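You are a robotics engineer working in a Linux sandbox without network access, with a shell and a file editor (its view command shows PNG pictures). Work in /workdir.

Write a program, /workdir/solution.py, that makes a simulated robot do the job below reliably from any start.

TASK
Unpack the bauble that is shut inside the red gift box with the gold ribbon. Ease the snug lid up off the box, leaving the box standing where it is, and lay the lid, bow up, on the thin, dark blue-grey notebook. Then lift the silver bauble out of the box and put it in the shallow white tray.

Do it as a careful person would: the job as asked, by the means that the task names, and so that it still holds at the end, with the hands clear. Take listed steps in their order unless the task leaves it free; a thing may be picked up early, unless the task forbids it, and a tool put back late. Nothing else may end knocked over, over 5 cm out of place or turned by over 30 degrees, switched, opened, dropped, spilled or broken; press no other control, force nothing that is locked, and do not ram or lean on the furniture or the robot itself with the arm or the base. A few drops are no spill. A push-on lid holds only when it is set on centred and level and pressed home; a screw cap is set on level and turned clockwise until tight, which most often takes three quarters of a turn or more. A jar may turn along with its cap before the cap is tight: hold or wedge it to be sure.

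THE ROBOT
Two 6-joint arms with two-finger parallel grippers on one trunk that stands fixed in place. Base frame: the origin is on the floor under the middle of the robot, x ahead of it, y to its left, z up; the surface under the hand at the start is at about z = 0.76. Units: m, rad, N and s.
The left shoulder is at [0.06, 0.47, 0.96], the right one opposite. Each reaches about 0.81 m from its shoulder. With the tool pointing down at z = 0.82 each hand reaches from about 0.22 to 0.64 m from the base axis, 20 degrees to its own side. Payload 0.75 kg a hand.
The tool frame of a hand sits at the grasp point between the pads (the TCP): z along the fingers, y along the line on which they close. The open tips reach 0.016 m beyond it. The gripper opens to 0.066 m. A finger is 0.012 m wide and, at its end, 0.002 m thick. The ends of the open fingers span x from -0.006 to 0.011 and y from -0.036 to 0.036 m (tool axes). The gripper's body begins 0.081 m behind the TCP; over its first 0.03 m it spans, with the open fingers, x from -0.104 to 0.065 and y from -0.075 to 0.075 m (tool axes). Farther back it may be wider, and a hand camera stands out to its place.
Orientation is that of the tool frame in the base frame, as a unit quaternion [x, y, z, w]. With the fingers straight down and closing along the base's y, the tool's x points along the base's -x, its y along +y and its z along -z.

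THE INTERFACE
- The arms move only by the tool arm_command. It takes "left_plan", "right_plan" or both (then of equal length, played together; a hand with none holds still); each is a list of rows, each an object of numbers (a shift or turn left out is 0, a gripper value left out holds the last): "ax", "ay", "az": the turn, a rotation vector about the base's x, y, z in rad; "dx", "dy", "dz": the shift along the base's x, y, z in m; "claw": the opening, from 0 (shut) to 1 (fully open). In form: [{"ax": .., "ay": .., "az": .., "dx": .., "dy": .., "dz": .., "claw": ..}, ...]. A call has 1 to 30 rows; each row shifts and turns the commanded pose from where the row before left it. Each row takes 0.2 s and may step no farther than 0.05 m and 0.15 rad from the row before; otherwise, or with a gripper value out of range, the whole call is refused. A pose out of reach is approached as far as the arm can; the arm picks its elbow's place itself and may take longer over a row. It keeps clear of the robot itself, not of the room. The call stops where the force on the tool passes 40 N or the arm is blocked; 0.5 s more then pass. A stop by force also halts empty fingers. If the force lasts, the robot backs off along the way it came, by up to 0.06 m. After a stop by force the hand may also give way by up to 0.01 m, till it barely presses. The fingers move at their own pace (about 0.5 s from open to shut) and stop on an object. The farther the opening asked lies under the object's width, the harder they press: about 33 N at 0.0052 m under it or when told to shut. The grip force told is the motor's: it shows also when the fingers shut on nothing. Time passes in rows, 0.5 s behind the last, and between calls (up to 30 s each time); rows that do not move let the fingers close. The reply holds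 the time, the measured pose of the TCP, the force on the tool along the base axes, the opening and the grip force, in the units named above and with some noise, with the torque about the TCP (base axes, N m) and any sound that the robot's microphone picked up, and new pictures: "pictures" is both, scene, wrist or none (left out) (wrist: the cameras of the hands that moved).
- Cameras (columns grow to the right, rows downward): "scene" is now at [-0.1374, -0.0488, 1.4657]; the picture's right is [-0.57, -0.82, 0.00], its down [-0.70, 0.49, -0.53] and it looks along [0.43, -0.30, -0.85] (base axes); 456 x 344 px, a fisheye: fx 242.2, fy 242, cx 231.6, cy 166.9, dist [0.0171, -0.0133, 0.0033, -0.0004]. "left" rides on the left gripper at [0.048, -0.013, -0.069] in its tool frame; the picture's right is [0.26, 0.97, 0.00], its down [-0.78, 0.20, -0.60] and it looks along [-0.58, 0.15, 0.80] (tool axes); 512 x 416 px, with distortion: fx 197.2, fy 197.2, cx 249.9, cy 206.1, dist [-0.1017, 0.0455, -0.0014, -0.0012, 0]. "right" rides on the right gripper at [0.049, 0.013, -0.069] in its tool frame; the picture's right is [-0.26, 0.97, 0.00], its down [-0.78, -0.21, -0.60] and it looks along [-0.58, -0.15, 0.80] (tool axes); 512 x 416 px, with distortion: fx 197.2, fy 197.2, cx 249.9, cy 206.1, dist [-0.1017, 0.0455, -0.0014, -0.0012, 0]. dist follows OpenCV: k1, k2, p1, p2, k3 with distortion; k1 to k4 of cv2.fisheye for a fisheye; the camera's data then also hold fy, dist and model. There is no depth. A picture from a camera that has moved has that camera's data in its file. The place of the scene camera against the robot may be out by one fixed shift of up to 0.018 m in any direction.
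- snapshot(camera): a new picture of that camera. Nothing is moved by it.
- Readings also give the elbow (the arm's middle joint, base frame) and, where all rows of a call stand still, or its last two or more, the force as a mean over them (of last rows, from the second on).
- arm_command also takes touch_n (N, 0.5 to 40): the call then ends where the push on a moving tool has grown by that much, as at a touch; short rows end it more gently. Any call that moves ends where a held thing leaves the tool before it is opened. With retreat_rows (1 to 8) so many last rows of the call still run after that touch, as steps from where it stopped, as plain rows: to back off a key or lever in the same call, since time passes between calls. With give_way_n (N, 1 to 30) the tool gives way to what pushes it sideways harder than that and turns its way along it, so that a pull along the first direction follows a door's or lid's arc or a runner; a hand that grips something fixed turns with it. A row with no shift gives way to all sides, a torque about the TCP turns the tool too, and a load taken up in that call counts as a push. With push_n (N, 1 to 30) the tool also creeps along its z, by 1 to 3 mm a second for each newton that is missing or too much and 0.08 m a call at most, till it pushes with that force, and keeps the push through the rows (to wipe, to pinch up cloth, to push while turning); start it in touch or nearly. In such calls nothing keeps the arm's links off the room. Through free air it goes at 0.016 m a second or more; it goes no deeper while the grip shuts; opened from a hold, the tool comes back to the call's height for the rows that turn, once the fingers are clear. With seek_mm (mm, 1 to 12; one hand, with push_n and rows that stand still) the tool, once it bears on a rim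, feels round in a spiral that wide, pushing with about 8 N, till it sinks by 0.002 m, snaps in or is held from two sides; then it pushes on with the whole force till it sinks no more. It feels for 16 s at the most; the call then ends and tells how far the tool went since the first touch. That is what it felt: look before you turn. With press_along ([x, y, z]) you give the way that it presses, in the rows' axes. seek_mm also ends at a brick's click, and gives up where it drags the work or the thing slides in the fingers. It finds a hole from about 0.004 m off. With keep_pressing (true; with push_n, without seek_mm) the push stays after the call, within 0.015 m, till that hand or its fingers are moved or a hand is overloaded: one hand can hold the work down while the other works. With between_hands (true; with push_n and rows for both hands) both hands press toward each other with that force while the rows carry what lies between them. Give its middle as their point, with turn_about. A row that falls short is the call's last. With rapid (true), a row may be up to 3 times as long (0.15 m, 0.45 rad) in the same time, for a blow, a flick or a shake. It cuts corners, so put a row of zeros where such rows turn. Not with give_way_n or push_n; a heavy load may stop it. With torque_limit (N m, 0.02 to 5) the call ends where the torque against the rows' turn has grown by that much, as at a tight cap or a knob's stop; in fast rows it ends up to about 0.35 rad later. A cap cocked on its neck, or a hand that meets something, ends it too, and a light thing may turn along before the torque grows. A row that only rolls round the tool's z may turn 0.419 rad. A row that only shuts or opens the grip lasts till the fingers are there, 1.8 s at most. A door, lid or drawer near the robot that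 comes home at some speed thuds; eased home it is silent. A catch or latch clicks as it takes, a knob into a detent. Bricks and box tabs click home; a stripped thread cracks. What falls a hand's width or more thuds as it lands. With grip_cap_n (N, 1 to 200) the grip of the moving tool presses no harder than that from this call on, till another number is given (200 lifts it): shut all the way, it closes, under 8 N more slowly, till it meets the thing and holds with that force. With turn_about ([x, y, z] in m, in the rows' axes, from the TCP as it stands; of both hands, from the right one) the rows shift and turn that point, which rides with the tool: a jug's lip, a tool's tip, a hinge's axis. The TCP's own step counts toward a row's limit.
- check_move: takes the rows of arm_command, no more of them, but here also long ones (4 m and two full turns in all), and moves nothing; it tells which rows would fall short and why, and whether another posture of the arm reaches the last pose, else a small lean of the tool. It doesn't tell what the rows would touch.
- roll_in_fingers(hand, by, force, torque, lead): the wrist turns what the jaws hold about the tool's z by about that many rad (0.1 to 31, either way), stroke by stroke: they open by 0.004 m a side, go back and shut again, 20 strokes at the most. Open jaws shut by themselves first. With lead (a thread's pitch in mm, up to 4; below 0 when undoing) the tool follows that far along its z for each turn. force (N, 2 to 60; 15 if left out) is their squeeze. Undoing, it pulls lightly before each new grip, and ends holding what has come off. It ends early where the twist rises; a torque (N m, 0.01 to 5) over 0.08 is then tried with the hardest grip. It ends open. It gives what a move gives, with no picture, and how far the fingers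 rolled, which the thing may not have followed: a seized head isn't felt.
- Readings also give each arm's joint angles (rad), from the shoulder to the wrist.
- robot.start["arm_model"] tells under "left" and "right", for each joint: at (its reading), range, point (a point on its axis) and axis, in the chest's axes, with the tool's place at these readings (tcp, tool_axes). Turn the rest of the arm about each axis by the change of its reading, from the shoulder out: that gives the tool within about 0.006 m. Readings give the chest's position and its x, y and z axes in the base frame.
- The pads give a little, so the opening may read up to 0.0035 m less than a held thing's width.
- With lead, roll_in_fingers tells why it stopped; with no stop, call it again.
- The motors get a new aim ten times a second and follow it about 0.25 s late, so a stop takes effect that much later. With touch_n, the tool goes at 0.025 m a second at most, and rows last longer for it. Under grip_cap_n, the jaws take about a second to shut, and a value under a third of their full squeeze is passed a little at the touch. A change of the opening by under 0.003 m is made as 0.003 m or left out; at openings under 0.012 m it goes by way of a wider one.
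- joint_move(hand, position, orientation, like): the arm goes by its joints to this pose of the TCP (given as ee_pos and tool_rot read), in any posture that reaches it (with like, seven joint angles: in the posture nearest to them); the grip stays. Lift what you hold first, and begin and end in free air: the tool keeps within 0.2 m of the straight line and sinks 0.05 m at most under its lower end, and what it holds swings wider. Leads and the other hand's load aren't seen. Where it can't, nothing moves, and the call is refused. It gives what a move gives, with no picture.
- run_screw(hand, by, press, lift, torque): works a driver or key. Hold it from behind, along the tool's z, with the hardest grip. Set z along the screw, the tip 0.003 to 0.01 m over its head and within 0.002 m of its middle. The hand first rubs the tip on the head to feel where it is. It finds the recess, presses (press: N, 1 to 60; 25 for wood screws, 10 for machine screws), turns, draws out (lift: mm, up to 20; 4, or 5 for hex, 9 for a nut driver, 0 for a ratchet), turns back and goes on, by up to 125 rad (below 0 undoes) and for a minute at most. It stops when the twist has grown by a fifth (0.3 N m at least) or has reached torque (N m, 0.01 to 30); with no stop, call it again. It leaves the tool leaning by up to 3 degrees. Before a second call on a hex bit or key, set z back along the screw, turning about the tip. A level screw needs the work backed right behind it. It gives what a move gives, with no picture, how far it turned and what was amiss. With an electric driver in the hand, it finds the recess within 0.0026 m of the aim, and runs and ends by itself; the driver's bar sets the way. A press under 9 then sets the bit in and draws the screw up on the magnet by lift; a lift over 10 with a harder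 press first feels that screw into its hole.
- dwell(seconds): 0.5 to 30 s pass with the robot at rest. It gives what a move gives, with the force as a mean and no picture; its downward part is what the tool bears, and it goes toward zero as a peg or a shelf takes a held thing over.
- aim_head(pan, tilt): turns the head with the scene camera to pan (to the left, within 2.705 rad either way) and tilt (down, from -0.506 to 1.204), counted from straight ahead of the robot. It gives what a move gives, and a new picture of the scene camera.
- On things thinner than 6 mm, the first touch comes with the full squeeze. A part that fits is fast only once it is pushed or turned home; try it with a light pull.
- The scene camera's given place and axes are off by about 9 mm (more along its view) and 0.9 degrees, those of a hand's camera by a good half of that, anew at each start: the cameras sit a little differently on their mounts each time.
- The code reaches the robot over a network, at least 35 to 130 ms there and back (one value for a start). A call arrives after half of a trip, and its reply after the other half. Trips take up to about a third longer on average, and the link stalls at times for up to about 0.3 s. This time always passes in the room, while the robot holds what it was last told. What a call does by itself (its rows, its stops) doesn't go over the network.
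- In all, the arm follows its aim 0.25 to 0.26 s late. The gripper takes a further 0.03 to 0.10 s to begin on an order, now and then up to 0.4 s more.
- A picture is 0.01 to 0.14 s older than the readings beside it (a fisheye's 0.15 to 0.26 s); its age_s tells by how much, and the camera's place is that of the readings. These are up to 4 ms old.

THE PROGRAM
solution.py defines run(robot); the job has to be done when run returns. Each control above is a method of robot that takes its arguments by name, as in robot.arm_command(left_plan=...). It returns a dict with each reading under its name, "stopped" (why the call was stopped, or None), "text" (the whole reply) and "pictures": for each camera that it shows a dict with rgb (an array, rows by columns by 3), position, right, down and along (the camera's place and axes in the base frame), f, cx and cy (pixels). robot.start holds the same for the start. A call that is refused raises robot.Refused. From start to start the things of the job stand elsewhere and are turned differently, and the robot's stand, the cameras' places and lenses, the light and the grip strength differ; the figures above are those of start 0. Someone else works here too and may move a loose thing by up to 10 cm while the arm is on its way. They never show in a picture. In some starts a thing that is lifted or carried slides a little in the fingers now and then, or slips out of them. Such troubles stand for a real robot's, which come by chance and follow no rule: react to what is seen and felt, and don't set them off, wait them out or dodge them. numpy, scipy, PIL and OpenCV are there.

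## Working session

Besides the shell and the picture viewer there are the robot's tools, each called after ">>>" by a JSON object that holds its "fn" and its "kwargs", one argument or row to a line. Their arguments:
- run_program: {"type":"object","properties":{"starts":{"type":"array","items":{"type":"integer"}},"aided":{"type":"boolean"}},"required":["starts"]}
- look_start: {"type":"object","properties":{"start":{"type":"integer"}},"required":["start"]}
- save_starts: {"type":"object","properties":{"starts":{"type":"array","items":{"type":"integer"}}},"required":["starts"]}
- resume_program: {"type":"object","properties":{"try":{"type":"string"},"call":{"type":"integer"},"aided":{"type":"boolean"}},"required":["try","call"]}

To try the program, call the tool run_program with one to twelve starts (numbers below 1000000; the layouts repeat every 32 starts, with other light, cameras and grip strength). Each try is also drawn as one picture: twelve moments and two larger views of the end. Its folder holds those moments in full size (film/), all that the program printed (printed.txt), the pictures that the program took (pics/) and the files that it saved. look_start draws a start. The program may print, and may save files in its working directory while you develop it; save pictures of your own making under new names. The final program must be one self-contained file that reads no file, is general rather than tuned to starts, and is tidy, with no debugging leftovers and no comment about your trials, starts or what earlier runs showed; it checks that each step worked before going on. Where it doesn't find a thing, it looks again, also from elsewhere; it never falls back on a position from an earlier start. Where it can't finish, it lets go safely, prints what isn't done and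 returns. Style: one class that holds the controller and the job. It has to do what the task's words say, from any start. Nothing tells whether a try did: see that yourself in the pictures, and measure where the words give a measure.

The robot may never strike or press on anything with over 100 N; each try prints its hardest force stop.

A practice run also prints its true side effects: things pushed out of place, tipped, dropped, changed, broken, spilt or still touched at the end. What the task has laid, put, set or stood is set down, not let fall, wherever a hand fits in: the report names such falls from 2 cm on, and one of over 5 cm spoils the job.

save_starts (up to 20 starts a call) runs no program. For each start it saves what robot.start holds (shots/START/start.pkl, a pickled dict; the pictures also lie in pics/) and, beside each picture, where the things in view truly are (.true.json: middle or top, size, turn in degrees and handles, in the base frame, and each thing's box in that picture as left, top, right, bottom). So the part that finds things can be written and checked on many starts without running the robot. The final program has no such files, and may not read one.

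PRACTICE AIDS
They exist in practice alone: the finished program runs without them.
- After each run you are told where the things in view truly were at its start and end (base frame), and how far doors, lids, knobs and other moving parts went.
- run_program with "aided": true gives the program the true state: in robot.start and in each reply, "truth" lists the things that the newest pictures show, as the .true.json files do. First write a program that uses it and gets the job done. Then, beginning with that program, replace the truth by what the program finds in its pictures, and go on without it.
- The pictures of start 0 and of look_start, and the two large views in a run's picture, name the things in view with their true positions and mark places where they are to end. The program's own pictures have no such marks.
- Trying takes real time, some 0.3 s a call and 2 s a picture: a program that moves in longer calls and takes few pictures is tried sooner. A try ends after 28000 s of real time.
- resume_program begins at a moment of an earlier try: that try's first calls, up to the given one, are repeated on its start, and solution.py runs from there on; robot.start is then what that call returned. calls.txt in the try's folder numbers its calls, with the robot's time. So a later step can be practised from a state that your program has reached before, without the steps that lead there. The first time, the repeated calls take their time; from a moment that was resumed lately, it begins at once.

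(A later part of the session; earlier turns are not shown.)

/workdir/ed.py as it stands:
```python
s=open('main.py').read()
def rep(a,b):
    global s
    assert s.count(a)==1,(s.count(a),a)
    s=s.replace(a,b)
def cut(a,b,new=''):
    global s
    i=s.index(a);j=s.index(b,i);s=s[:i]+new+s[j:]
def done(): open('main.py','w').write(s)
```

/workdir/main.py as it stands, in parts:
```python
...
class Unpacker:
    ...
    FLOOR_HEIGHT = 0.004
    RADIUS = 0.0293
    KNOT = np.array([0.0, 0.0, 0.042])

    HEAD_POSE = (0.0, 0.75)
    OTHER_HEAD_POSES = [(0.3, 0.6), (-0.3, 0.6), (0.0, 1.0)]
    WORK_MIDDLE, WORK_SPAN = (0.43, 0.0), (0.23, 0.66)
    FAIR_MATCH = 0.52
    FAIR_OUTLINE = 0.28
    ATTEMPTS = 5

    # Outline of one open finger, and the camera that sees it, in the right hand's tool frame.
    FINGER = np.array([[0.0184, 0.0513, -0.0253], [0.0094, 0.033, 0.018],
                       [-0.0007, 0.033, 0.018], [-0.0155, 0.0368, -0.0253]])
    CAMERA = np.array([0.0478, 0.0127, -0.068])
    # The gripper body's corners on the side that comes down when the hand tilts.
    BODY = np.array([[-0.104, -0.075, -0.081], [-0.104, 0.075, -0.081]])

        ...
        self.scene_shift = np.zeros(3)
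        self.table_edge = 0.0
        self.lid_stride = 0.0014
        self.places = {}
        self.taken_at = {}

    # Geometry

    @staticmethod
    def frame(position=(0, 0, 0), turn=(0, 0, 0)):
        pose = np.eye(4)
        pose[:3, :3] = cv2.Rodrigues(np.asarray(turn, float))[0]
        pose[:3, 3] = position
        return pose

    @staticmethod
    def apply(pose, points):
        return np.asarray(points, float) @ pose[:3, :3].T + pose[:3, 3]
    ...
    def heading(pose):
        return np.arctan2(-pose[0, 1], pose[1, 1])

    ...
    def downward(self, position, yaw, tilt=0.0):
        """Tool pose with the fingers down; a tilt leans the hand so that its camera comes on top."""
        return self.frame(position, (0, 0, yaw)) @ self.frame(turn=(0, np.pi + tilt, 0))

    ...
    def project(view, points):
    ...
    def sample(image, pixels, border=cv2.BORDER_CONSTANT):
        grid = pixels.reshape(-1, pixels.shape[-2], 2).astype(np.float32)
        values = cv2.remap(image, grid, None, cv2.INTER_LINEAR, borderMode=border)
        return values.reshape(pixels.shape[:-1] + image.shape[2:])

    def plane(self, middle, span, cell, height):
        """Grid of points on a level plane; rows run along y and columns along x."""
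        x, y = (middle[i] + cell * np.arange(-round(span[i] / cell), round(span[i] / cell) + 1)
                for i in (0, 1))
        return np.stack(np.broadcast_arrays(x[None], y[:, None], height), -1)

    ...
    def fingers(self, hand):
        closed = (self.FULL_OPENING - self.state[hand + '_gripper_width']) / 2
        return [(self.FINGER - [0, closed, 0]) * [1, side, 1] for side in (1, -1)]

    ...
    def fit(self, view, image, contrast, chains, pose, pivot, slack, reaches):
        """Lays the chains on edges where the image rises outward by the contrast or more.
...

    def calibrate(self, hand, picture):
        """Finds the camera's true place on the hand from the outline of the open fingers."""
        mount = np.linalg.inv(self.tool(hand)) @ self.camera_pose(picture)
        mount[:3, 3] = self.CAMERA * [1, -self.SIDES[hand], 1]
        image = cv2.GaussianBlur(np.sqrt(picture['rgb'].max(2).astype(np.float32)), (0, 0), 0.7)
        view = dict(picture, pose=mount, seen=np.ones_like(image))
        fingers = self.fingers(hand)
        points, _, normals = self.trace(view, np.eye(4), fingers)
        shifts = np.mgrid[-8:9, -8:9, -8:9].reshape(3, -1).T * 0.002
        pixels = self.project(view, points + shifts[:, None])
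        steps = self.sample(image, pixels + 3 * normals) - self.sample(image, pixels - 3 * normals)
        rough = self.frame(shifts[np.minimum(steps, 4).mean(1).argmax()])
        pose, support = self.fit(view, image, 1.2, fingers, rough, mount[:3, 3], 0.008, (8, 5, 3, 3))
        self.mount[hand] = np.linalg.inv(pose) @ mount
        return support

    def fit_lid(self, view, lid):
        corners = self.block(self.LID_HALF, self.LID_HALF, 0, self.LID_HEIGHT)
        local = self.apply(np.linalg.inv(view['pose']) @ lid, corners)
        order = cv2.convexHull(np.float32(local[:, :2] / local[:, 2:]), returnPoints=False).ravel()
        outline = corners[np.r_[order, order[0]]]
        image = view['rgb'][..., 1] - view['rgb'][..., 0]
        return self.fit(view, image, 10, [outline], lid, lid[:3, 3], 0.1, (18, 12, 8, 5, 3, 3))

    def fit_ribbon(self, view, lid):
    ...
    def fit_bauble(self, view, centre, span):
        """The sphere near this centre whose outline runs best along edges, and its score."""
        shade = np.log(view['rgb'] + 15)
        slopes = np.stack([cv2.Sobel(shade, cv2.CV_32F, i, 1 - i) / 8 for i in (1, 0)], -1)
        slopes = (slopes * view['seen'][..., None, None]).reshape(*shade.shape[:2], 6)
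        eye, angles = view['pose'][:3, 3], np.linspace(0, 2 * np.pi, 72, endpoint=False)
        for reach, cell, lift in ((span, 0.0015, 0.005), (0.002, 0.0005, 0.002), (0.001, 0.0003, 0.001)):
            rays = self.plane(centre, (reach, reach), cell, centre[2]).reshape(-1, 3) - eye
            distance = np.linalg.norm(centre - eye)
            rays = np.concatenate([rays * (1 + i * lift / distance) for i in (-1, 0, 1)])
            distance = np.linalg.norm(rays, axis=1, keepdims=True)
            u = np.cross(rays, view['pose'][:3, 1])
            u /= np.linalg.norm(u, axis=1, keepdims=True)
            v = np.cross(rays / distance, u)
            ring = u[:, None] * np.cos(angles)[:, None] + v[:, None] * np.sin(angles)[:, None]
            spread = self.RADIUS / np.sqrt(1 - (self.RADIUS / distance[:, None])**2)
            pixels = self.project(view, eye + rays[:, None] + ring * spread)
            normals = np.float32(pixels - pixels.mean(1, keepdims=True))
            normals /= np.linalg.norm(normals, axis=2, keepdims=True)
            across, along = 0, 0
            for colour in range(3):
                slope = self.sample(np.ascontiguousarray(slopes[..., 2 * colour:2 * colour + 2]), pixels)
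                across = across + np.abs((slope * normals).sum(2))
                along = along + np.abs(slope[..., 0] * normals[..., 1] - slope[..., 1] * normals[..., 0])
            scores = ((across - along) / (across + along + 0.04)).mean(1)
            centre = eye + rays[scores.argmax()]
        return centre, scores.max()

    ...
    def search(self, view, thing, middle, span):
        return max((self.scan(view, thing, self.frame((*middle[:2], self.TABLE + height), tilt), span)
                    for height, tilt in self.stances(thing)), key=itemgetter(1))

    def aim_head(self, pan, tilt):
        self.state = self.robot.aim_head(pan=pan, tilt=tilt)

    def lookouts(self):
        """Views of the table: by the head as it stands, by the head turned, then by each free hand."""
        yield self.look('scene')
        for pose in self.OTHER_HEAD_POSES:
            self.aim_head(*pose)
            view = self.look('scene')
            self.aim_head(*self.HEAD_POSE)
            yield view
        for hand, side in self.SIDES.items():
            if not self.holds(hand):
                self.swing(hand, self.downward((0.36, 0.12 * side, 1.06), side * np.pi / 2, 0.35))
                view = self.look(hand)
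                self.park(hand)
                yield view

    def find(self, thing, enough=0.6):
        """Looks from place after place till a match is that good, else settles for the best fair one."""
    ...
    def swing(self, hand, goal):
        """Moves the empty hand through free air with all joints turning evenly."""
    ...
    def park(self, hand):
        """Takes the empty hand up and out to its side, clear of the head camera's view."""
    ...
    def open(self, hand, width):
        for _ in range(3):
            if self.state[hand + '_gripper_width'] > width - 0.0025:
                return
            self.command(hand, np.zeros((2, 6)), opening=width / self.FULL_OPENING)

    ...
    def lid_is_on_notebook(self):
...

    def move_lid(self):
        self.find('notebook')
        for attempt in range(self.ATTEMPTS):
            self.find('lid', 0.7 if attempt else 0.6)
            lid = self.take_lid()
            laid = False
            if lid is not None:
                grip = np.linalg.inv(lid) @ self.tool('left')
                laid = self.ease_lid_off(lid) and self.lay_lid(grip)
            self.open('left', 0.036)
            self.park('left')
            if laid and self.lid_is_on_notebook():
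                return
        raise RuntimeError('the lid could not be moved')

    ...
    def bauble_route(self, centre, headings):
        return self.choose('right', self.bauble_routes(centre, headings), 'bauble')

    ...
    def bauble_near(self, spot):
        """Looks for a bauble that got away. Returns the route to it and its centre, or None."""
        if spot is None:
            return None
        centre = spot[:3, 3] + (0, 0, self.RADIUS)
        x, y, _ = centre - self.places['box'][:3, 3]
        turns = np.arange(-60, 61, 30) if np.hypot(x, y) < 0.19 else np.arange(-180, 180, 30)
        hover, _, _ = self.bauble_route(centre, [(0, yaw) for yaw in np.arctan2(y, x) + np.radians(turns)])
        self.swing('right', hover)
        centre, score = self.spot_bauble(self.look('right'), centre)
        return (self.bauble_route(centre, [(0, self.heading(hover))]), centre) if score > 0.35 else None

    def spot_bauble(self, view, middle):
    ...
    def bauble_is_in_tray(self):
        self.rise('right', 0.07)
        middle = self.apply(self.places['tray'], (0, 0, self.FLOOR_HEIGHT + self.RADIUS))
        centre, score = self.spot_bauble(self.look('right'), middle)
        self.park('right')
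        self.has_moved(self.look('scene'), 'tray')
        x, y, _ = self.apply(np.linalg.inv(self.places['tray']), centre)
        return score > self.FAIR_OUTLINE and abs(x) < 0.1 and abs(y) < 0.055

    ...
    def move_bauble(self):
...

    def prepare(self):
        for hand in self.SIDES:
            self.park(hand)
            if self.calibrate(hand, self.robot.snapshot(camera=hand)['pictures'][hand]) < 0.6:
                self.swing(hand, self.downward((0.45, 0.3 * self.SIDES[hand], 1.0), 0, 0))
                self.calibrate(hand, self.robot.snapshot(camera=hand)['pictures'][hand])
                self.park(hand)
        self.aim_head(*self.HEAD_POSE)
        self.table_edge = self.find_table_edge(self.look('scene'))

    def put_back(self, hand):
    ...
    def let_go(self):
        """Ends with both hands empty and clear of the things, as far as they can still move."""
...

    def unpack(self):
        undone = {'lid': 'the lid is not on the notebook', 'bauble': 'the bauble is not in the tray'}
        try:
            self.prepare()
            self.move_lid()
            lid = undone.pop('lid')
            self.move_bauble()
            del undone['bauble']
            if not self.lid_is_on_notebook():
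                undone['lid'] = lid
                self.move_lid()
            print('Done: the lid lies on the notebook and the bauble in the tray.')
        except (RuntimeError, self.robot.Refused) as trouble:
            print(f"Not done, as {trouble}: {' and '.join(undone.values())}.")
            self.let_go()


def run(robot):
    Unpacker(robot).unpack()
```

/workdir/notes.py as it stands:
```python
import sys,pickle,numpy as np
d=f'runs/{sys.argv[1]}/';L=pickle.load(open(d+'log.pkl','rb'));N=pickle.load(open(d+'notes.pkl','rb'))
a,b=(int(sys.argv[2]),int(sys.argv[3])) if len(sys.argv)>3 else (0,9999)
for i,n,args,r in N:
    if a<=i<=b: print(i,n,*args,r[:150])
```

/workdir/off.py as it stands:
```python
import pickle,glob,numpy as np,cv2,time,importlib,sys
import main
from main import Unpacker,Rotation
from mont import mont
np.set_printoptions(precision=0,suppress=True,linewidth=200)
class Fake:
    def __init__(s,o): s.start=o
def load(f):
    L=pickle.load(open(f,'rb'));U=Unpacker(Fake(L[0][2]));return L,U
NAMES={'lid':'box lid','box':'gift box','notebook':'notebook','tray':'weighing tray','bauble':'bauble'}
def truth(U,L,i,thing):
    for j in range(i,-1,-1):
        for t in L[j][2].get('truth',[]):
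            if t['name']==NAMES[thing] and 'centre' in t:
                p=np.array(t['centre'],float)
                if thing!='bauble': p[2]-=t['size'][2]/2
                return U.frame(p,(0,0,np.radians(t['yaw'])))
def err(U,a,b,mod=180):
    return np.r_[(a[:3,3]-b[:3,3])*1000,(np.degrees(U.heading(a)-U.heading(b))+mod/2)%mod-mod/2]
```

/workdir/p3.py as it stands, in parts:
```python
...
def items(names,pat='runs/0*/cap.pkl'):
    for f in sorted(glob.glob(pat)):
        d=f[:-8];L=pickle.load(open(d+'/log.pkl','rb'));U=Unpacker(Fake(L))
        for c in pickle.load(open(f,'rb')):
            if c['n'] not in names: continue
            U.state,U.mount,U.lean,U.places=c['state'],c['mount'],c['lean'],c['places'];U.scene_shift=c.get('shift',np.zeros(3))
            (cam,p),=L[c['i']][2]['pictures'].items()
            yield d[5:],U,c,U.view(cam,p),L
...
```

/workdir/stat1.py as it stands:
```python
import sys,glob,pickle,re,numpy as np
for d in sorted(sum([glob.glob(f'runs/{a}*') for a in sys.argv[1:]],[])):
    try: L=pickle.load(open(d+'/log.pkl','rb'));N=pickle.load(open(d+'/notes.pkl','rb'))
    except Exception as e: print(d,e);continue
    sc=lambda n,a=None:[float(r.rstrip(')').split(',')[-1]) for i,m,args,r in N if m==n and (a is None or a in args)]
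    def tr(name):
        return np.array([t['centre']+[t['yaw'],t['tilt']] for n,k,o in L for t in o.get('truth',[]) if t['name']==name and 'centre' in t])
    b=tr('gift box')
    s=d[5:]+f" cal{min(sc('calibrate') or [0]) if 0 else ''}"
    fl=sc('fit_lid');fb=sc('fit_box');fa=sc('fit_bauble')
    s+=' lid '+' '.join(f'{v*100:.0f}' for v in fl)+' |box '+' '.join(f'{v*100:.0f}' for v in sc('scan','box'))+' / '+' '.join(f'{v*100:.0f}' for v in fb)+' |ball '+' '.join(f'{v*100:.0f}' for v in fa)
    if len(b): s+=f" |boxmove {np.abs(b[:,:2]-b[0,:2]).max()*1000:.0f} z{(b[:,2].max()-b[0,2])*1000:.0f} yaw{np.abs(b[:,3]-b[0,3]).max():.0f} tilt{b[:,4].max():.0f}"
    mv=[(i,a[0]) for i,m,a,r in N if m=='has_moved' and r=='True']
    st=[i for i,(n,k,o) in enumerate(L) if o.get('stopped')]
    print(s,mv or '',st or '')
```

View /workdir/v/m.png

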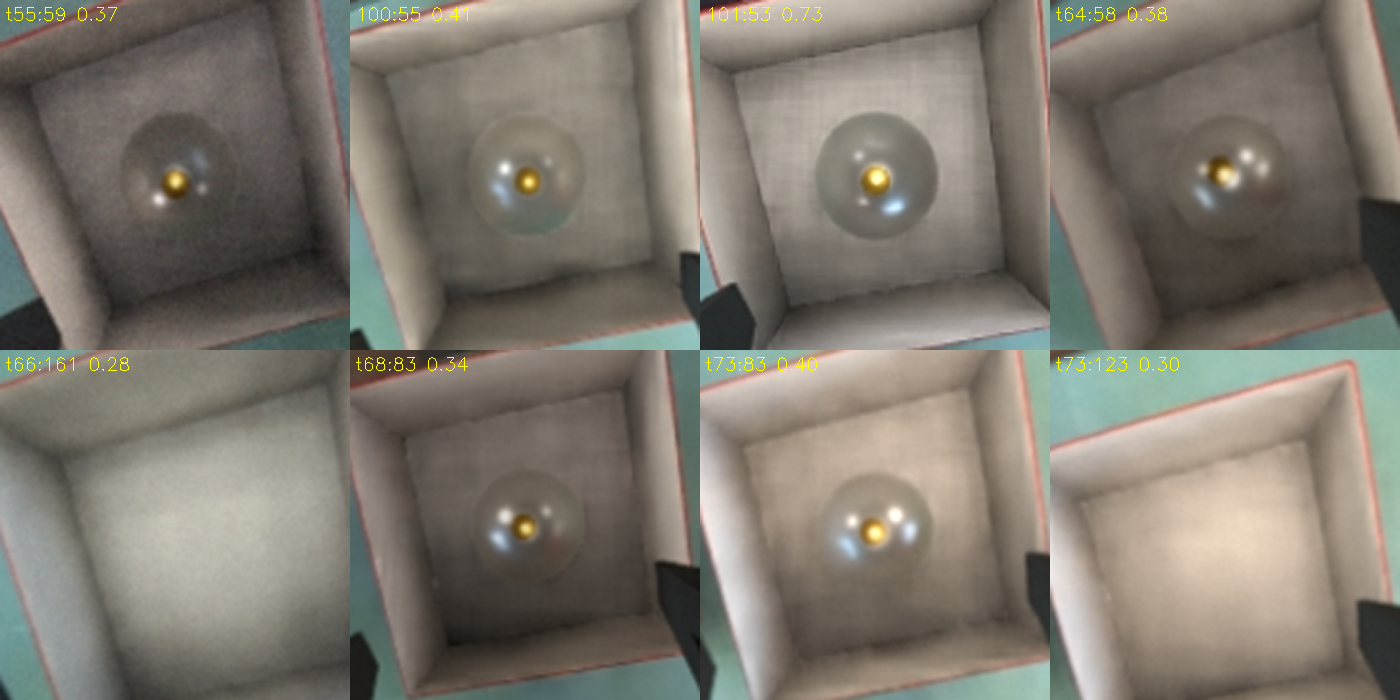

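```bash
cd /workdir && cat > p6.py <<'E'
from p3 import *
import cv2
def fit_bauble(self, view, centre, span, G, HP):
        shade = np.log(view['rgb'] + 15)
        if HP: shade = shade - cv2.GaussianBlur(shade,(0,0),HP)
        slopes = np.stack([cv2.Sobel(shade, cv2.CV_32F, i, 1 - i) / 8 for i in (1, 0)], -1)
        slopes = (slopes * view['seen'][..., None, None]).reshape(*shade.shape[:2], 6)
        glints = cv2.morphologyEx(shade[...,0], cv2.MORPH_TOPHAT, np.ones((15,15),np.uint8))*view['seen']
        eye, angles = view['pose'][:3, 3], np.linspace(0, 2 * np.pi, 72, endpoint=False)
        for reach, cell, lift in ((span, 0.0015, 0.005), (0.002, 0.0005, 0.002), (0.001, 0.0003, 0.001)):
            rays = self.plane(centre, (reach, reach), cell, centre[2]).reshape(-1, 3) - eye
            distance = np.linalg.norm(centre - eye)
            rays = np.concatenate([rays * (1 + i * lift / distance) for i in (-1, 0, 1)])
            distance = np.linalg.norm(rays, axis=1, keepdims=True)
            u = np.cross(rays, view['pose'][:3, 1])
            u /= np.linalg.norm(u, axis=1, keepdims=True)
            v = np.cross(rays / distance, u)
            ring = u[:, None] * np.cos(angles)[:, None] + v[:, None] * np.sin(angles)[:, None]
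            spread = self.RADIUS / np.sqrt(1 - (self.RADIUS / distance[:, None])**2)
            pixels = self.project(view, eye + rays[:, None] + ring * spread)
            middle = pixels.mean(1, keepdims=True)
            normals = np.float32(pixels - middle)
            inner = middle + normals * (np.arange(72)%6+1)[:,None]*0.11
            normals /= np.linalg.norm(normals, axis=2, keepdims=True)
            across, along = 0, 0
            for colour in range(3):
                slope = self.sample(np.ascontiguousarray(slopes[..., 2 * colour:2 * colour + 2]), pixels)
                across = across + np.abs((slope * normals).sum(2))
                along = along + np.abs(slope[..., 0] * normals[..., 1] - slope[..., 1] * normals[..., 0])
            scores = ((across - along) / (across + along + 0.04)).mean(1)
            gl=self.sample(glints,inner).max(1)
            if G: scores=scores*np.minimum(1,gl/G)
            centre = eye + rays[scores.argmax()]
        return centre, scores.max(), gl[scores.argmax()]
if __name__=='__main__':
  out=[]
  for d,U,c,view,L in items(('fit_bauble',),sys.argv[1]):
    t=truth(U,L,c['i'],'bauble')
    if c['a'][1]==0.033 and c['r'][1]<0.22: continue
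    true=t is None or np.linalg.norm(c['r'][0][:2]-t[:2,3])<0.025
    R=[fit_bauble(U,view,*c['a'],G,HP) for G,HP in((0,0),(0,6))]
    out.append((d,c['i'],c['a'][1],true,R,c['r'][0]))
  pickle.dump(out,open(sys.argv[2],'wb'))
E
export OMP_NUM_THREADS=1; (timeout 570 python p6.py 'runs/01[345]*/cap.pkl' a1.pkl & timeout 570 python p6.py 'runs/01[679]*/cap.pkl' a2.pkl; wait)
python - <<'E'
import pickle,numpy as np
o=pickle.load(open('/workdir/a1.pkl','rb'))+pickle.load(open('/workdir/a2.pkl','rb'))
for span in sorted({x[2] for x in o}):
  for tr in (True,False):
    S=[x for x in o if x[2]==span and x[3]==tr]
    if S:
        print(span,tr,len(S))
        for k in (0,1): print('   score',np.percentile([x[4][k][1] for x in S],[0,5,50,95,100]).round(2),'glint',np.percentile([x[4][k][2] for x in S],[0,5,50,95,100]).round(2),'dev',np.percentile([np.linalg.norm(x[4][k][0]-x[5])*1000 for x in S],[50,95,100]).round(1))
E
```

```text
0.014 True 153
   score [0.31 0.38 0.55 0.67 0.75] glint [0.19 0.46 0.78 0.99 1.15] dev [0. 0. 0.]
   score [0.35 0.38 0.54 0.66 0.71] glint [0.14 0.36 0.66 0.89 1.13] dev [ 1.  5. 13.]
0.014 False 6
   score [0.18 0.18 0.23 0.3  0.31] glint [0.04 0.04 0.04 0.05 0.05] dev [0. 0. 0.]
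   score [0.1  0.1  0.13 0.17 0.17] glint [0.03 0.03 0.04 0.05 0.05] dev [14.1 24.6 27.9]
0.033 True 13
   score [0.25 0.37 0.58 0.68 0.7 ] glint [0.47 0.47 0.62 0.69 0.72] dev [0. 0. 0.]
   score [0.22 0.35 0.52 0.61 0.63] glint [0.07 0.3  0.52 0.7  0.7 ] dev [ 1.1 16.5 38. ]
0.033 False 45
   score [0.22 0.22 0.26 0.3  0.31] glint [0.01 0.02 0.06 0.37 1.28] dev [0. 0. 0.]
   score [0.16 0.17 0.22 0.31 0.32] glint [0.03 0.03 0.07 0.4  1.2 ] dev [10.8 43.3 59.3]
0.036 True 45
   score [0.34 0.39 0.54 0.72 0.75] glint [0.48 0.54 0.69 0.87 0.9 ] dev [0. 0. 0.]
   score [0.38 0.39 0.52 0.69 0.72] glint [0.45 0.47 0.64 0.79 0.83] dev [ 1.   7.2 12.3]
0.036 False 10
   score [0.25 0.25 0.27 0.3  0.3 ] glint [0.03 0.03 0.05 0.05 0.05] dev [0. 0. 0.]
   score [0.18 0.18 0.2  0.23 0.23] glint [0.04 0.04 0.06 0.08 0.08] dev [59.8 68.8 69. ]
0.045 True 76
   score [0.21 0.3  0.59 0.66 0.72] glint [0.02 0.4  0.73 0.88 0.91] dev [0. 0. 0.]
   score [0.2  0.26 0.51 0.59 0.65] glint [0.04 0.42 0.65 0.76 0.81] dev [ 1.2 32.1 87.8]
0.045 False 5
   score [0.19 0.2  0.23 0.28 0.29] glint [0.01 0.01 0.04 0.07 0.07] dev [0. 0. 0.]
   score [0.16 0.17 0.23 0.25 0.26] glint [0.05 0.05 0.07 0.08 0.09] dev [ 9.2 46.4 54.8]
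```

```bash
cd /workdir && python - <<'E'
from ed import *
rep('''        """The sphere near this centre whose outline runs best along edges, and its score."""
        shade = np.log(view['rgb'] + 15)
''','''        """The sphere near this centre that has edges along its outline and a glint inside, and its score."""
        shade = np.log(view['rgb'] + 15)
        glints = cv2.morphologyEx(shade[..., 0], cv2.MORPH_TOPHAT, np.ones((21, 21), np.uint8))
        glints = np.minimum(cv2.dilate(glints * view['seen'], np.ones((3, 3), np.uint8)) / 0.25, 1)
''')
rep('''            normals = np.float32(pixels - pixels.mean(1, keepdims=True))
            normals /= np.linalg.norm(normals, axis=2, keepdims=True)
''','''            normals = np.float32(pixels - pixels.mean(1, keepdims=True))
            inside = pixels - normals * np.resize(np.linspace(0.35, 0.9, 6), len(angles))[:, None]
            normals /= np.linalg.norm(normals, axis=2, keepdims=True)
''')
rep('''            scores = ((across - along) / (across + along + 0.04)).mean(1)
''','''            scores = ((across - along) / (across + along + 0.04)).mean(1) * self.sample(glints, inside).max(1)
''')
rep("    FAIR_OUTLINE = 0.28\n","    FAIR_SPHERE, CLEAR_SPHERE = 0.18, 0.33\n")
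rep("""        return score > self.FAIR_OUTLINE and abs(x)""","""        return score > self.CLEAR_SPHERE and abs(x)""")
rep("""        return (self.bauble_route(centre, [(0, self.heading(hover))]), centre) if score > 0.35 else None
""","""        if score < self.CLEAR_SPHERE:
            return None
        return self.bauble_route(centre, [(0, self.heading(hover))]), centre
""")
import ed
ed.s=ed.s.replace('FAIR_OUTLINE','FAIR_SPHERE')
rep("""        return self.fit(view, image, 10, [outline], lid, lid[:3, 3], 0.1, (18, 12, 8, 5, 3, 3))
""","""        return max((self.fit(view, image, 10, [outline], lid, lid[:3, 3], 0.1, reaches)
                    for reaches in ((18, 12, 8, 5, 3, 3), (9, 6, 4, 3, 3))), key=itemgetter(1))
""")
done()
E
cat > p7.py <<'E'
from p3 import *
out=[]
for d,U,c,view,L in items(('fit_bauble',),sys.argv[1]):
    t=truth(U,L,c['i'],'bauble')
    if c['a'][1]==0.033 and c['r'][1]<0.22: continue
    r=U.fit_bauble(view,*c['a'])
    true=t is None or np.linalg.norm(r[0][:2]-t[:2,3])<0.025
    out.append((d,c['i'],c['a'][1],true,r,c['r']))
pickle.dump(out,open(sys.argv[2],'wb'))
E
export OMP_NUM_THREADS=1; (timeout 570 python p7.py 'runs/01[345]*/cap.pkl' a1.pkl & timeout 570 python p7.py 'runs/01[679]*/cap.pkl' a2.pkl; wait)
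python - <<'E'
import pickle,numpy as np
o=pickle.load(open('/workdir/a1.pkl','rb'))+pickle.load(open('/workdir/a2.pkl','rb'))
B={}
for x in o:
    if x[:2] not in B or x[4][1]>B[x[:2]][4][1]: B[x[:2]]=x
o=list(B.values())
for span in sorted({x[2] for x in o}):
  for tr in (True,False):
    S=[x for x in o if x[2]==span and x[3]==tr]
    if S: print(span,tr,len(S),'score',np.percentile([x[4][1] for x in S],[0,5,50,95,100]).round(2),'dev',np.percentile([np.linalg.norm(x[4][0]-x[5][0])*1000 for x in S],[50,95,100]).round(1))
E
```

```text
0.014 True 153 score [0.31 0.38 0.55 0.67 0.75] dev [0. 0. 0.]
0.014 False 6 score [0.06 0.06 0.08 0.1  0.11] dev [ 8.8 15.  15.1]
0.033 True 11 score [0.44 0.45 0.59 0.69 0.7 ] dev [0. 0. 0.]
0.033 False 10 score [0.11 0.13 0.22 0.29 0.3 ] dev [ 9.5 42.3 46.1]
0.036 True 45 score [0.34 0.39 0.54 0.72 0.75] dev [0. 0. 0.]
0.036 False 10 score [0.06 0.06 0.08 0.09 0.09] dev [ 0.6 25.4 28.4]
0.045 True 27 score [0.45 0.51 0.59 0.65 0.72] dev [0. 0. 0.]
```

```bash
cd /workdir && sed -i 's/FAIR_SPHERE, CLEAR_SPHERE = 0.18, 0.33/FAIR_SPHERE, CLEAR_SPHERE = 0.18, 0.35/' main.py && (cat main.py dev.py hook.py; echo "_FAULTS=['lid','box','notebook','tray'];_RANGE=(0.1,0.5)") > solution.py && python -c "import solution"
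```

```text
(no output)
```

>>> {"fn": "run_program", "kwargs": {
  "starts": [3216,41620,500024,777009,90019,123456],
  "aided": true
}}

```text
start 3216: the program ran to its end; ended at 123 s after 104 calls; force stops 0; side effects: none; picture: runs/020_start3216/film.png
truly, at the start (base frame, m): box lid middle [0.43, -0.145, 0.857], turned -90.0 degrees; notebook middle [0.377, 0.156, 0.766], turned 75.0 degrees; weighing tray top [0.358, -0.44, 0.764], turned -176.0 degrees; gift box middle [0.43, -0.145, 0.808], turned -90.0 degrees; weighing tray middle [0.358, -0.44, 0.77], turned -176.0 degrees; wooden oval middle [0.57, -0.385, 0.761], turned -80.0 degrees; wooden oval middle [0.625, -0.38, 0.761], turned -40.0 degrees; wooden umbrella middle [0.611, -0.516, 0.761], turned -82.0 degrees
truly, at the end (base frame, m): box lid middle [0.374, 0.154, 0.798], turned -104.0 degrees; notebook middle [0.377, 0.156, 0.766], turned 75.0 degrees; bauble middle [0.348, -0.441, 0.794], turned -93.0 degrees; weighing tray top [0.357, -0.44, 0.764], turned -176.0 degrees; weighing tray middle [0.357, -0.44, 0.77], turned -176.0 degrees; wooden oval middle [0.57, -0.385, 0.761], turned -80.0 degrees; wooden umbrella middle [0.611, -0.516, 0.761], turned -82.0 degrees; gift box middle [0.43, -0.144, 0.808], turned -92.0 degrees; wooden oval middle [0.625, -0.38, 0.761], turned -40.0 degrees
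shove lid -0.043 0.014 call 9
shove notebook -0.014 -0.040 call 35
shove box 0.013 0.049 call 59
shove tray 0.067 0.068 call 79
Done: the lid lies on the notebook and the bauble in the tray.

start 41620: the program ran to its end; ended at 79 s after 65 calls; force stops 0; side effects: none; picture: runs/020_start41620/film.png
truly, at the start (base frame, m): box lid middle [0.53, -0.024, 0.857], turned -90.0 degrees; notebook middle [0.419, 0.173, 0.766], turned -85.0 degrees; weighing tray top [0.454, -0.264, 0.764], turned -109.0 degrees; weighing tray middle [0.454, -0.264, 0.77], turned -109.0 degrees; gift box middle [0.53, -0.024, 0.808], turned -90.0 degrees; wooden oval middle [0.67, -0.264, 0.761], turned -80.0 degrees
truly, at the end (base frame, m): box lid middle [0.426, 0.168, 0.798], turned -83.0 degrees; notebook middle [0.419, 0.173, 0.766], turned -85.0 degrees; bauble middle [0.528, -0.023, 0.794], turned -91.0 degrees; weighing tray top [0.454, -0.264, 0.764], turned -109.0 degrees; weighing tray middle [0.454, -0.264, 0.77], turned -109.0 degrees
shove lid -0.035 -0.085 call 9
shove notebook -0.048 0.072 call 36
shove box 0.045 0.083 call 65
Not done, as the right hand cannot reach the bauble: the bauble is not in the tray.

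start 500024: the program ran to its end; ended at 191 s after 148 calls; force stops 0; side effects: none; picture: runs/020_start500024/film.png
truly, at the start (base frame, m): box lid middle [0.43, -0.125, 0.857], turned -90.0 degrees; notebook middle [0.345, 0.099, 0.766], turned -8.0 degrees; weighing tray top [0.367, -0.346, 0.764], turned -69.0 degrees; gift box middle [0.43, -0.125, 0.808], turned -90.0 degrees; weighing tray middle [0.367, -0.346, 0.77], turned -69.0 degrees; wooden oval middle [0.57, -0.365, 0.761], turned -80.0 degrees; wooden umbrella middle [0.611, -0.496, 0.761], turned -82.0 degrees; wooden oval middle [0.625, -0.36, 0.761], turned -40.0 degrees; wooden raindrop middle [0.73, -0.405, 0.761], turned -50.0 degrees
truly, at the end (base frame, m): box lid middle [0.351, 0.092, 0.798], turned -103.0 degrees; notebook middle [0.345, 0.099, 0.766], turned -8.0 degrees; bauble middle [0.359, -0.347, 0.794], turned -93.0 degrees; weighing tray top [0.366, -0.346, 0.764], turned -69.0 degrees; weighing tray middle [0.366, -0.346, 0.77], turned -69.0 degrees; wooden oval middle [0.57, -0.365, 0.761], turned -80.0 degrees; wooden umbrella middle [0.611, -0.496, 0.761], turned -82.0 degrees; gift box middle [0.427, -0.126, 0.808], turned -94.0 degrees; wooden oval middle [0.625, -0.36, 0.761], turned -40.0 degrees
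shove lid -0.028 0.042 call 9
shove notebook -0.016 -0.059 call 38
shove box -0.095 -0.013 call 103
shove tray -0.057 -0.051 call 123
Done: the lid lies on the notebook and the bauble in the tray.

start 777009: the program ran to its end; ended at 138 s after 115 calls; force stops 0; side effects: none; picture: runs/020_start777009/film.png
truly, at the start (base frame, m): box lid middle [0.38, -0.012, 0.857], turned -90.0 degrees; notebook middle [0.343, 0.334, 0.766], turned -88.0 degrees; weighing tray top [0.31, -0.27, 0.764], turned -133.0 degrees; gift box middle [0.38, -0.012, 0.808], turned -90.0 degrees; weighing tray middle [0.31, -0.27, 0.77], turned -133.0 degrees; wooden oval middle [0.52, -0.252, 0.761], turned -80.0 degrees
truly, at the end (base frame, m): box lid middle [0.342, 0.341, 0.798], turned -86.0 degrees; notebook middle [0.343, 0.334, 0.766], turned -88.0 degrees; bauble middle [0.298, -0.262, 0.794], turned -93.0 degrees; weighing tray top [0.31, -0.27, 0.764], turned -133.0 degrees; weighing tray middle [0.31, -0.27, 0.77], turned -133.0 degrees; wooden umbrella middle [0.561, -0.383, 0.761], turned -82.0 degrees; wooden oval middle [0.52, -0.252, 0.761], turned -80.0 degrees; sanding block middle [0.55, -0.622, 0.775], turned -20.0 degrees; wooden oval middle [0.575, -0.247, 0.761], turned -40.0 degrees
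shove lid -0.055 -0.026 call 9
shove notebook -0.064 0.060 call 46
shove box -0.037 -0.002 call 72
shove tray -0.033 0.092 call 92
Done: the lid lies on the notebook and the bauble in the tray.

start 90019: the program ran to its end; ended at 125 s after 108 calls; force stops 0; side effects: none; picture: runs/020_start90019/film.png
truly, at the start (base frame, m): box lid middle [0.38, -0.03, 0.857], turned -90.0 degrees; notebook middle [0.33, 0.217, 0.766], turned 52.0 degrees; weighing tray top [0.328, -0.348, 0.764], turned -111.0 degrees; gift box middle [0.38, -0.03, 0.808], turned -90.0 degrees; weighing tray middle [0.328, -0.348, 0.77], turned -111.0 degrees; wooden oval middle [0.52, -0.27, 0.761], turned -80.0 degrees; wooden oval middle [0.575, -0.265, 0.761], turned -40.0 degrees
truly, at the end (base frame, m): box lid middle [0.333, 0.215, 0.798], turned -128.0 degrees; notebook middle [0.33, 0.217, 0.766], turned 52.0 degrees; bauble middle [0.323, -0.342, 0.794], turned -94.0 degrees; weighing tray top [0.326, -0.349, 0.764], turned -111.0 degrees; weighing tray middle [0.326, -0.349, 0.77], turned -111.0 degrees; wooden umbrella middle [0.561, -0.401, 0.761], turned -82.0 degrees; wooden oval middle [0.52, -0.27, 0.761], turned -80.0 degrees; sanding block middle [0.55, -0.64, 0.775], turned -20.0 degrees; wooden oval middle [0.575, -0.265, 0.761], turned -40.0 degrees
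shove lid -0.062 -0.020 call 9
shove notebook -0.010 0.029 call 35
shove box -0.031 -0.045 call 62
shove tray -0.019 0.030 call 82
Done: the lid lies on the notebook and the bauble in the tray.

start 123456: the program ran to its end; ended at 132 s after 108 calls; force stops 0; side effects: none; picture: runs/020_start123456/film.png
truly, at the start (base frame, m): box lid middle [0.335, -0.17, 0.857], turned -90.0 degrees; notebook middle [0.326, 0.091, 0.766], turned 173.0 degrees; weighing tray top [0.334, -0.524, 0.764], turned 62.0 degrees; gift box middle [0.335, -0.17, 0.808], turned -90.0 degrees; weighing tray middle [0.334, -0.524, 0.77], turned 62.0 degrees; wooden oval middle [0.475, -0.41, 0.761], turned -80.0 degrees; wooden oval middle [0.53, -0.405, 0.761], turned -40.0 degrees; wooden umbrella middle [0.516, -0.541, 0.761], turned -82.0 degrees
truly, at the end (base frame, m): box lid middle [0.332, 0.094, 0.798], turned -99.0 degrees; notebook middle [0.326, 0.091, 0.766], turned 173.0 degrees; bauble middle [0.327, -0.515, 0.794], turned -92.0 degrees; weighing tray top [0.334, -0.524, 0.764], turned 62.0 degrees; weighing tray middle [0.334, -0.524, 0.77], turned 62.0 degrees; wooden oval middle [0.475, -0.41, 0.761], turned -80.0 degrees; wooden umbrella middle [0.516, -0.541, 0.761], turned -82.0 degrees; wooden oval middle [0.53, -0.405, 0.761], turned -40.0 degrees; gift box middle [0.333, -0.17, 0.808], turned -93.0 degrees; wooden raindrop middle [0.635, -0.45, 0.761], turned -50.0 degrees; wooden raindrop middle [0.645, -0.52, 0.761], turned -15.0 degrees; art brush middle [0.61, 0.545, 0.765], turned 2.0 degrees
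shove lid 0.044 0.012 call 9
shove notebook 0.043 0.075 call 37
shove box 0.011 -0.081 call 64
shove tray 0.071 -0.012 call 86
Done: the lid lies on the notebook and the bauble in the tray.
```

```bash
cd /workdir && python notes.py 020_start500024 0 104 | grep -v "t45.8"; python stat1.py 020
```

```text
2 calibrate left 0.974
4 calibrate right 1.000
7 scan notebook (<368 103 760 h-7 t0.0>,0.916)
7 find notebook None
8 scan lid (<452 -122 831 h-0 t0.0>,0.805)
8 find lid None
8 choose left lid (<430 -56 973 h77 t40.0>,<426 -75 880 h77 t40.0>,<426 -75 930 h77 t40.0>)
10 scan lid (<455 -123 831 h-2 t0.0>,0.780)
10 has_moved lid True
10 take_lid None
12 scan lid (<452 -122 831 h-0 t0.0>,0.805)
12 find lid None
12 choose left lid (<452 -93 968 h90 t50.0>,<452 -116 879 h90 t50.0>,<452 -116 929 h90 t50.0>)
14 scan lid (<455 -122 831 h-0 t0.0>,0.784)
14 has_moved lid False
15 scan lid (<428 -118 831 h-2 t0.0>,0.647)
15 fit_lid (<429 -119 817 h-3 t3.6>,0.905)
15 sight left lid <426 -127 819 h-3 t0.0>
15 choose left lid (<427 -100 959 h87 t45.0>,<426 -121 868 h87 t45.0>,<426 -121 918 h87 t45.0>)
17 fit_lid (<430 -129 820 h-2 t0.5>,0.667)
17 sight left lid <431 -128 820 h-2 t0.0>
19 fit_lid (<430 -127 820 h-2 t0.1>,0.643)
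19 sight left lid <430 -127 820 h-2 t0.0>
21 fit_lid (<429 -127 821 h-2 t0.2>,0.679)
21 sight left lid <429 -127 821 h-2 t0.0>
23 fit_lid (<429 -128 820 h-2 t0.1>,0.690)
23 sight left lid <429 -127 820 h-2 t0.0>
24 take_lid <429 -127 820 h-2 t0.0>
25 box_range 0.513
32 box_range 0.513
32 ease_lid_off True
33 fit_lid (<430 -127 900 h-5 t0.7>,0.571)
33 choose left notebook (<430 -120 947 h88 t45.0>,<341 105 924 h86 t44.9>,<341 105 857 h86 t44.9>,<341 105 830 h86 t44.9>)
34 carry left True
35 scan notebook (<341 98 760 h-9 t0.0>,0.863)
35 has_moved notebook False
36 carry left True
37 scan notebook (<346 98 760 h-9 t0.0>,0.664)
37 has_moved notebook False
38 carry left True
39 scan notebook (<337 76 760 h-92 t0.0>,0.490)
39 has_moved notebook False
40 fit_lid (<323 43 822 h-7 t0.6>,0.571)
41 carry left True
54 set_down left True
54 lay_lid True
58 scan lid (<345 98 772 h-4 t0.0>,0.847)
58 scan notebook (<340 98 760 h-8 t0.0>,0.474)
58 has_moved notebook False
58 lid_is_on_notebook False
59 scan lid (<348 100 766 h-2 t0.0>,0.828)
59 scan lid (<305 90 831 h-1 t0.0>,0.560)
59 scan lid (<348 88 857 h-0 t0.0>,0.216)
59 find lid None
59 choose left lid (<348 119 950 h88 t30.0>,<348 104 816 h88 t30.0>,<348 104 866 h88 t30.0>)
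61 scan lid (<348 100 766 h-2 t0.0>,0.830)
61 has_moved lid False
62 scan lid (<350 110 766 h-6 t0.0>,0.864)
62 scan lid (<242 -5 831 h-98 t0.0>,0.000)
62 scan lid (<242 -5 857 h-98 t0.0>,0.000)
62 fit_lid (<349 111 764 h-5 t3.0>,0.917)
62 sight left lid <350 101 765 h-5 t0.0>
62 choose left lid (<352 121 950 h85 t30.0>,<350 106 815 h85 t30.0>,<350 106 865 h85 t30.0>)
64 fit_lid (<347 99 765 h-6 t0.7>,0.726)
64 sight left lid <347 101 765 h-6 t0.0>
66 fit_lid (<346 100 766 h-6 t0.2>,0.714)
66 sight left lid <347 99 766 h-6 t0.0>
68 fit_lid (<346 99 766 h-6 t0.1>,0.714)
68 sight left lid <346 99 766 h-6 t0.0>
70 fit_lid (<346 99 766 h-6 t0.1>,0.714)
70 sight left lid <346 99 766 h-6 t0.0>
71 take_lid <346 99 766 h-6 t0.0>
72 box_range 0.413
75 ease_lid_off True
76 fit_lid (<344 100 787 h-11 t1.6>,0.583)
76 choose left notebook (<346 104 927 h84 t28.4>,<324 43 927 h91 t29.0>,<324 43 860 h91 t29.0>,<324 43 833 h91 t29.0>)
77 carry left True
78 scan notebook (<352 96 760 h-9 t0.0>,0.714)
78 has_moved notebook True
79 fit_lid (<348 96 876 h-11 t3.1>,0.548)
79 choose left notebook (<349 100 927 h84 t28.5>,<350 100 927 h85 t29.1>,<350 100 860 h85 t29.1>,<350 100 833 h85 t29.1>)
80 carry left True
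81 scan notebook (<342 98 760 h-9 t0.0>,0.724)
81 has_moved notebook False
82 carry left True
83 scan notebook (<342 98 760 h-9 t0.0>,0.744)
83 has_moved notebook False
84 carry left True
85 scan notebook (<357 96 760 h-9 t0.0>,0.634)
85 has_moved notebook False
86 fit_lid (<354 94 827 h-9 t3.9>,0.536)
87 carry left True
96 set_down left True
96 lay_lid True
100 scan lid (<347 91 772 h-11 t0.0>,0.862)
100 scan notebook (<345 96 760 h-9 t0.0>,0.465)
100 has_moved notebook False
100 lid_is_on_notebook True
101 scan tray (<360 -350 760 h-70 t0.0>,0.810)
101 find tray None
102 scan box (<428 -128 760 h-96 t0.0>,0.729)
102 find box None
103 choose right bauble (<353 -139 970 h4 t20.0>,<346 -139 914 h4 t12.0>,<334 -140 800 h4 t12.0>)
020_start123456 cal lid 83 71 67 71 70 56 56 56 |box 73 73 73 82 / 84 |ball 51 43 46 52 50 23 18 25 18 61 30 13 18 19 |boxmove 3 z0 yaw3 tilt0 [(10, 'lid'), (38, 'notebook'), (66, 'box'), (87, 'tray')] 
020_start3216 cal lid 80 66 61 67 68 54 48 54 |box 70 69 69 88 / 76 |ball 50 49 55 60 58 24 21 14 23 43 6 24 17 15 |boxmove 1 z1 yaw2 tilt0 [(10, 'lid'), (36, 'notebook'), (61, 'box'), (80, 'tray')] 
020_start41620 cal lid 83 70 62 67 68 56 57 57 |box 72 /  |ball  |boxmove 2 z0 yaw3 tilt0 [(10, 'lid'), (37, 'notebook')] 
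020_start500024 cal lid 90 67 64 68 69 57 57 92 73 71 71 71 58 55 54 |box 73 65 71 83 / 90 |ball 53 52 55 57 56 15 19 12 15 54 12 13 14 10 |boxmove 3 z0 yaw5 tilt0 [(10, 'lid'), (78, 'notebook'), (105, 'box'), (124, 'tray')] 
020_start777009 cal lid 87 77 71 70 70 61 61 60 |box 69 64 71 86 / 78 |ball 70 63 52 56 56 15 20 10 21 71 14 20 12 14 |boxmove 5 z0 yaw3 tilt0 [(10, 'lid'), (47, 'notebook'), (74, 'box'), (93, 'tray')] 
020_start90019 cal lid 94 77 73 71 70 60 58 61 |box 73 73 73 84 / 78 |ball 69 55 56 64 55 20 14 12 16 68 10 13 12 12 |boxmove 3 z1 yaw3 tilt0 [(10, 'lid'), (36, 'notebook'), (64, 'box'), (83, 'tray')] 
```

```bash
cd /workdir && python - <<'E'
from ed import *
cut("    def unpack(self):","\n\ndef run(robot)",'''    def unpack(self):
        lid_laid = bauble_put = False
        try:
            self.prepare()
            self.find('notebook')
            self.move_lid()
            lid_laid = True
            self.move_bauble()
            bauble_put = True
            lid_laid = self.lid_is_on_notebook()
            if not lid_laid:
                self.move_lid()
            print('Done: the lid lies on the notebook and the bauble in the tray.')
        except (RuntimeError, ValueError, self.robot.Refused) as trouble:
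            self.let_go()
            print(f'Stopped: {trouble}.')
            if not lid_laid:
                print('Not done: the lid is not on the notebook.')
            if not bauble_put:
                print('Not done: the bauble is not in the tray.')
''')
rep("""    def move_lid(self):
        self.find('notebook')
""","""    def move_lid(self):
""")
cut("    def prepare(self):","        self.aim_head(*self.HEAD_POSE)\n        self.table_edge",'''    def prepare(self):
        """Clears the view, calibrates the hand cameras (over the table if need be) and aims the head."""
        for hand, side in self.SIDES.items():
            self.park(hand)
            if self.calibrate(hand) < 0.7:
                self.swing(hand, self.downward((0.45, 0.3 * side, 1.0), 0))
                if self.calibrate(hand) < 0.35:
                    raise RuntimeError(f'the {hand} camera does not show its fingers')
                self.park(hand)
''')
rep('''    def calibrate(self, hand, picture):
        """Finds the camera's true place on the hand from the outline of the open fingers."""
''','''    def calibrate(self, hand):
        """Finds the camera's true place on the hand from the open fingers; tells how well they fit."""
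        picture = self.robot.snapshot(camera=hand)['pictures'][hand]
''')
done()
E
awk 'length>110{print FILENAME": "FNR": "length}' main.py; python -m pyflakes main.py 2>&1 | head; python -m pycodestyle --max-line-length=110 main.py 2>&1 | head -5
python - <<'E'
import ast,re
src=open('/workdir/main.py').read();t=ast.parse(src);c=[n for n in t.body if isinstance(n,ast.ClassDef)][0]
names=[n.name for n in c.body if isinstance(n,ast.FunctionDef)]+[x.id for n in c.body if isinstance(n,ast.Assign) for tg in n.targets for x in ast.walk(tg) if isinstance(x,ast.Name)]
print([n for n in names if not re.search(r'\.'+n+r'\b',src)])
for f in c.body:
    if isinstance(f,ast.FunctionDef):
        st={n.id for n in ast.walk(f) if isinstance(n,ast.Name) and isinstance(n.ctx,ast.Store)}|{a.arg for a in f.args.args};ld={n.id for n in ast.walk(f) if isinstance(n,ast.Name) and isinstance(n.ctx,ast.Load)}
        if st-ld-{'_'}: print(f.name,st-ld-{'_'})
E
cp main.py solution.py; cp main.py main_v4.py; python -c "import solution"
```

```text
python3.13: No module named pyflakes
python3.13: No module named pycodestyle
['__init__']
plane {'self'}
clear_of_arms {'side'}
```

```bash
cd /workdir && python - <<'E'
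from ed import *
rep("""    def plane(self, middle, span, cell, height):""","""    @staticmethod
    def plane(middle, span, cell, height):""")
rep("""        for hand, side in self.SIDES.items():
            tool, elbow""","""        for hand in self.SIDES:
            tool, elbow""")
done()
E
cp main.py solution.py; cp main.py main_v4.py; python -c "import solution"; python -c "
for b,l in zip((200,4000,60000,800000,13000,270000,5500,910000,33000,444000,7100,650000),(16,20,24,9,0,5,8,31,19,6,10,4)): print(b//32*32+32+l,end=', ')"
```

```text
240, 4052, 60056, 800041, 13024, 270021, 5512, 910047, 33043, 444038, 7114, 650020, 
```

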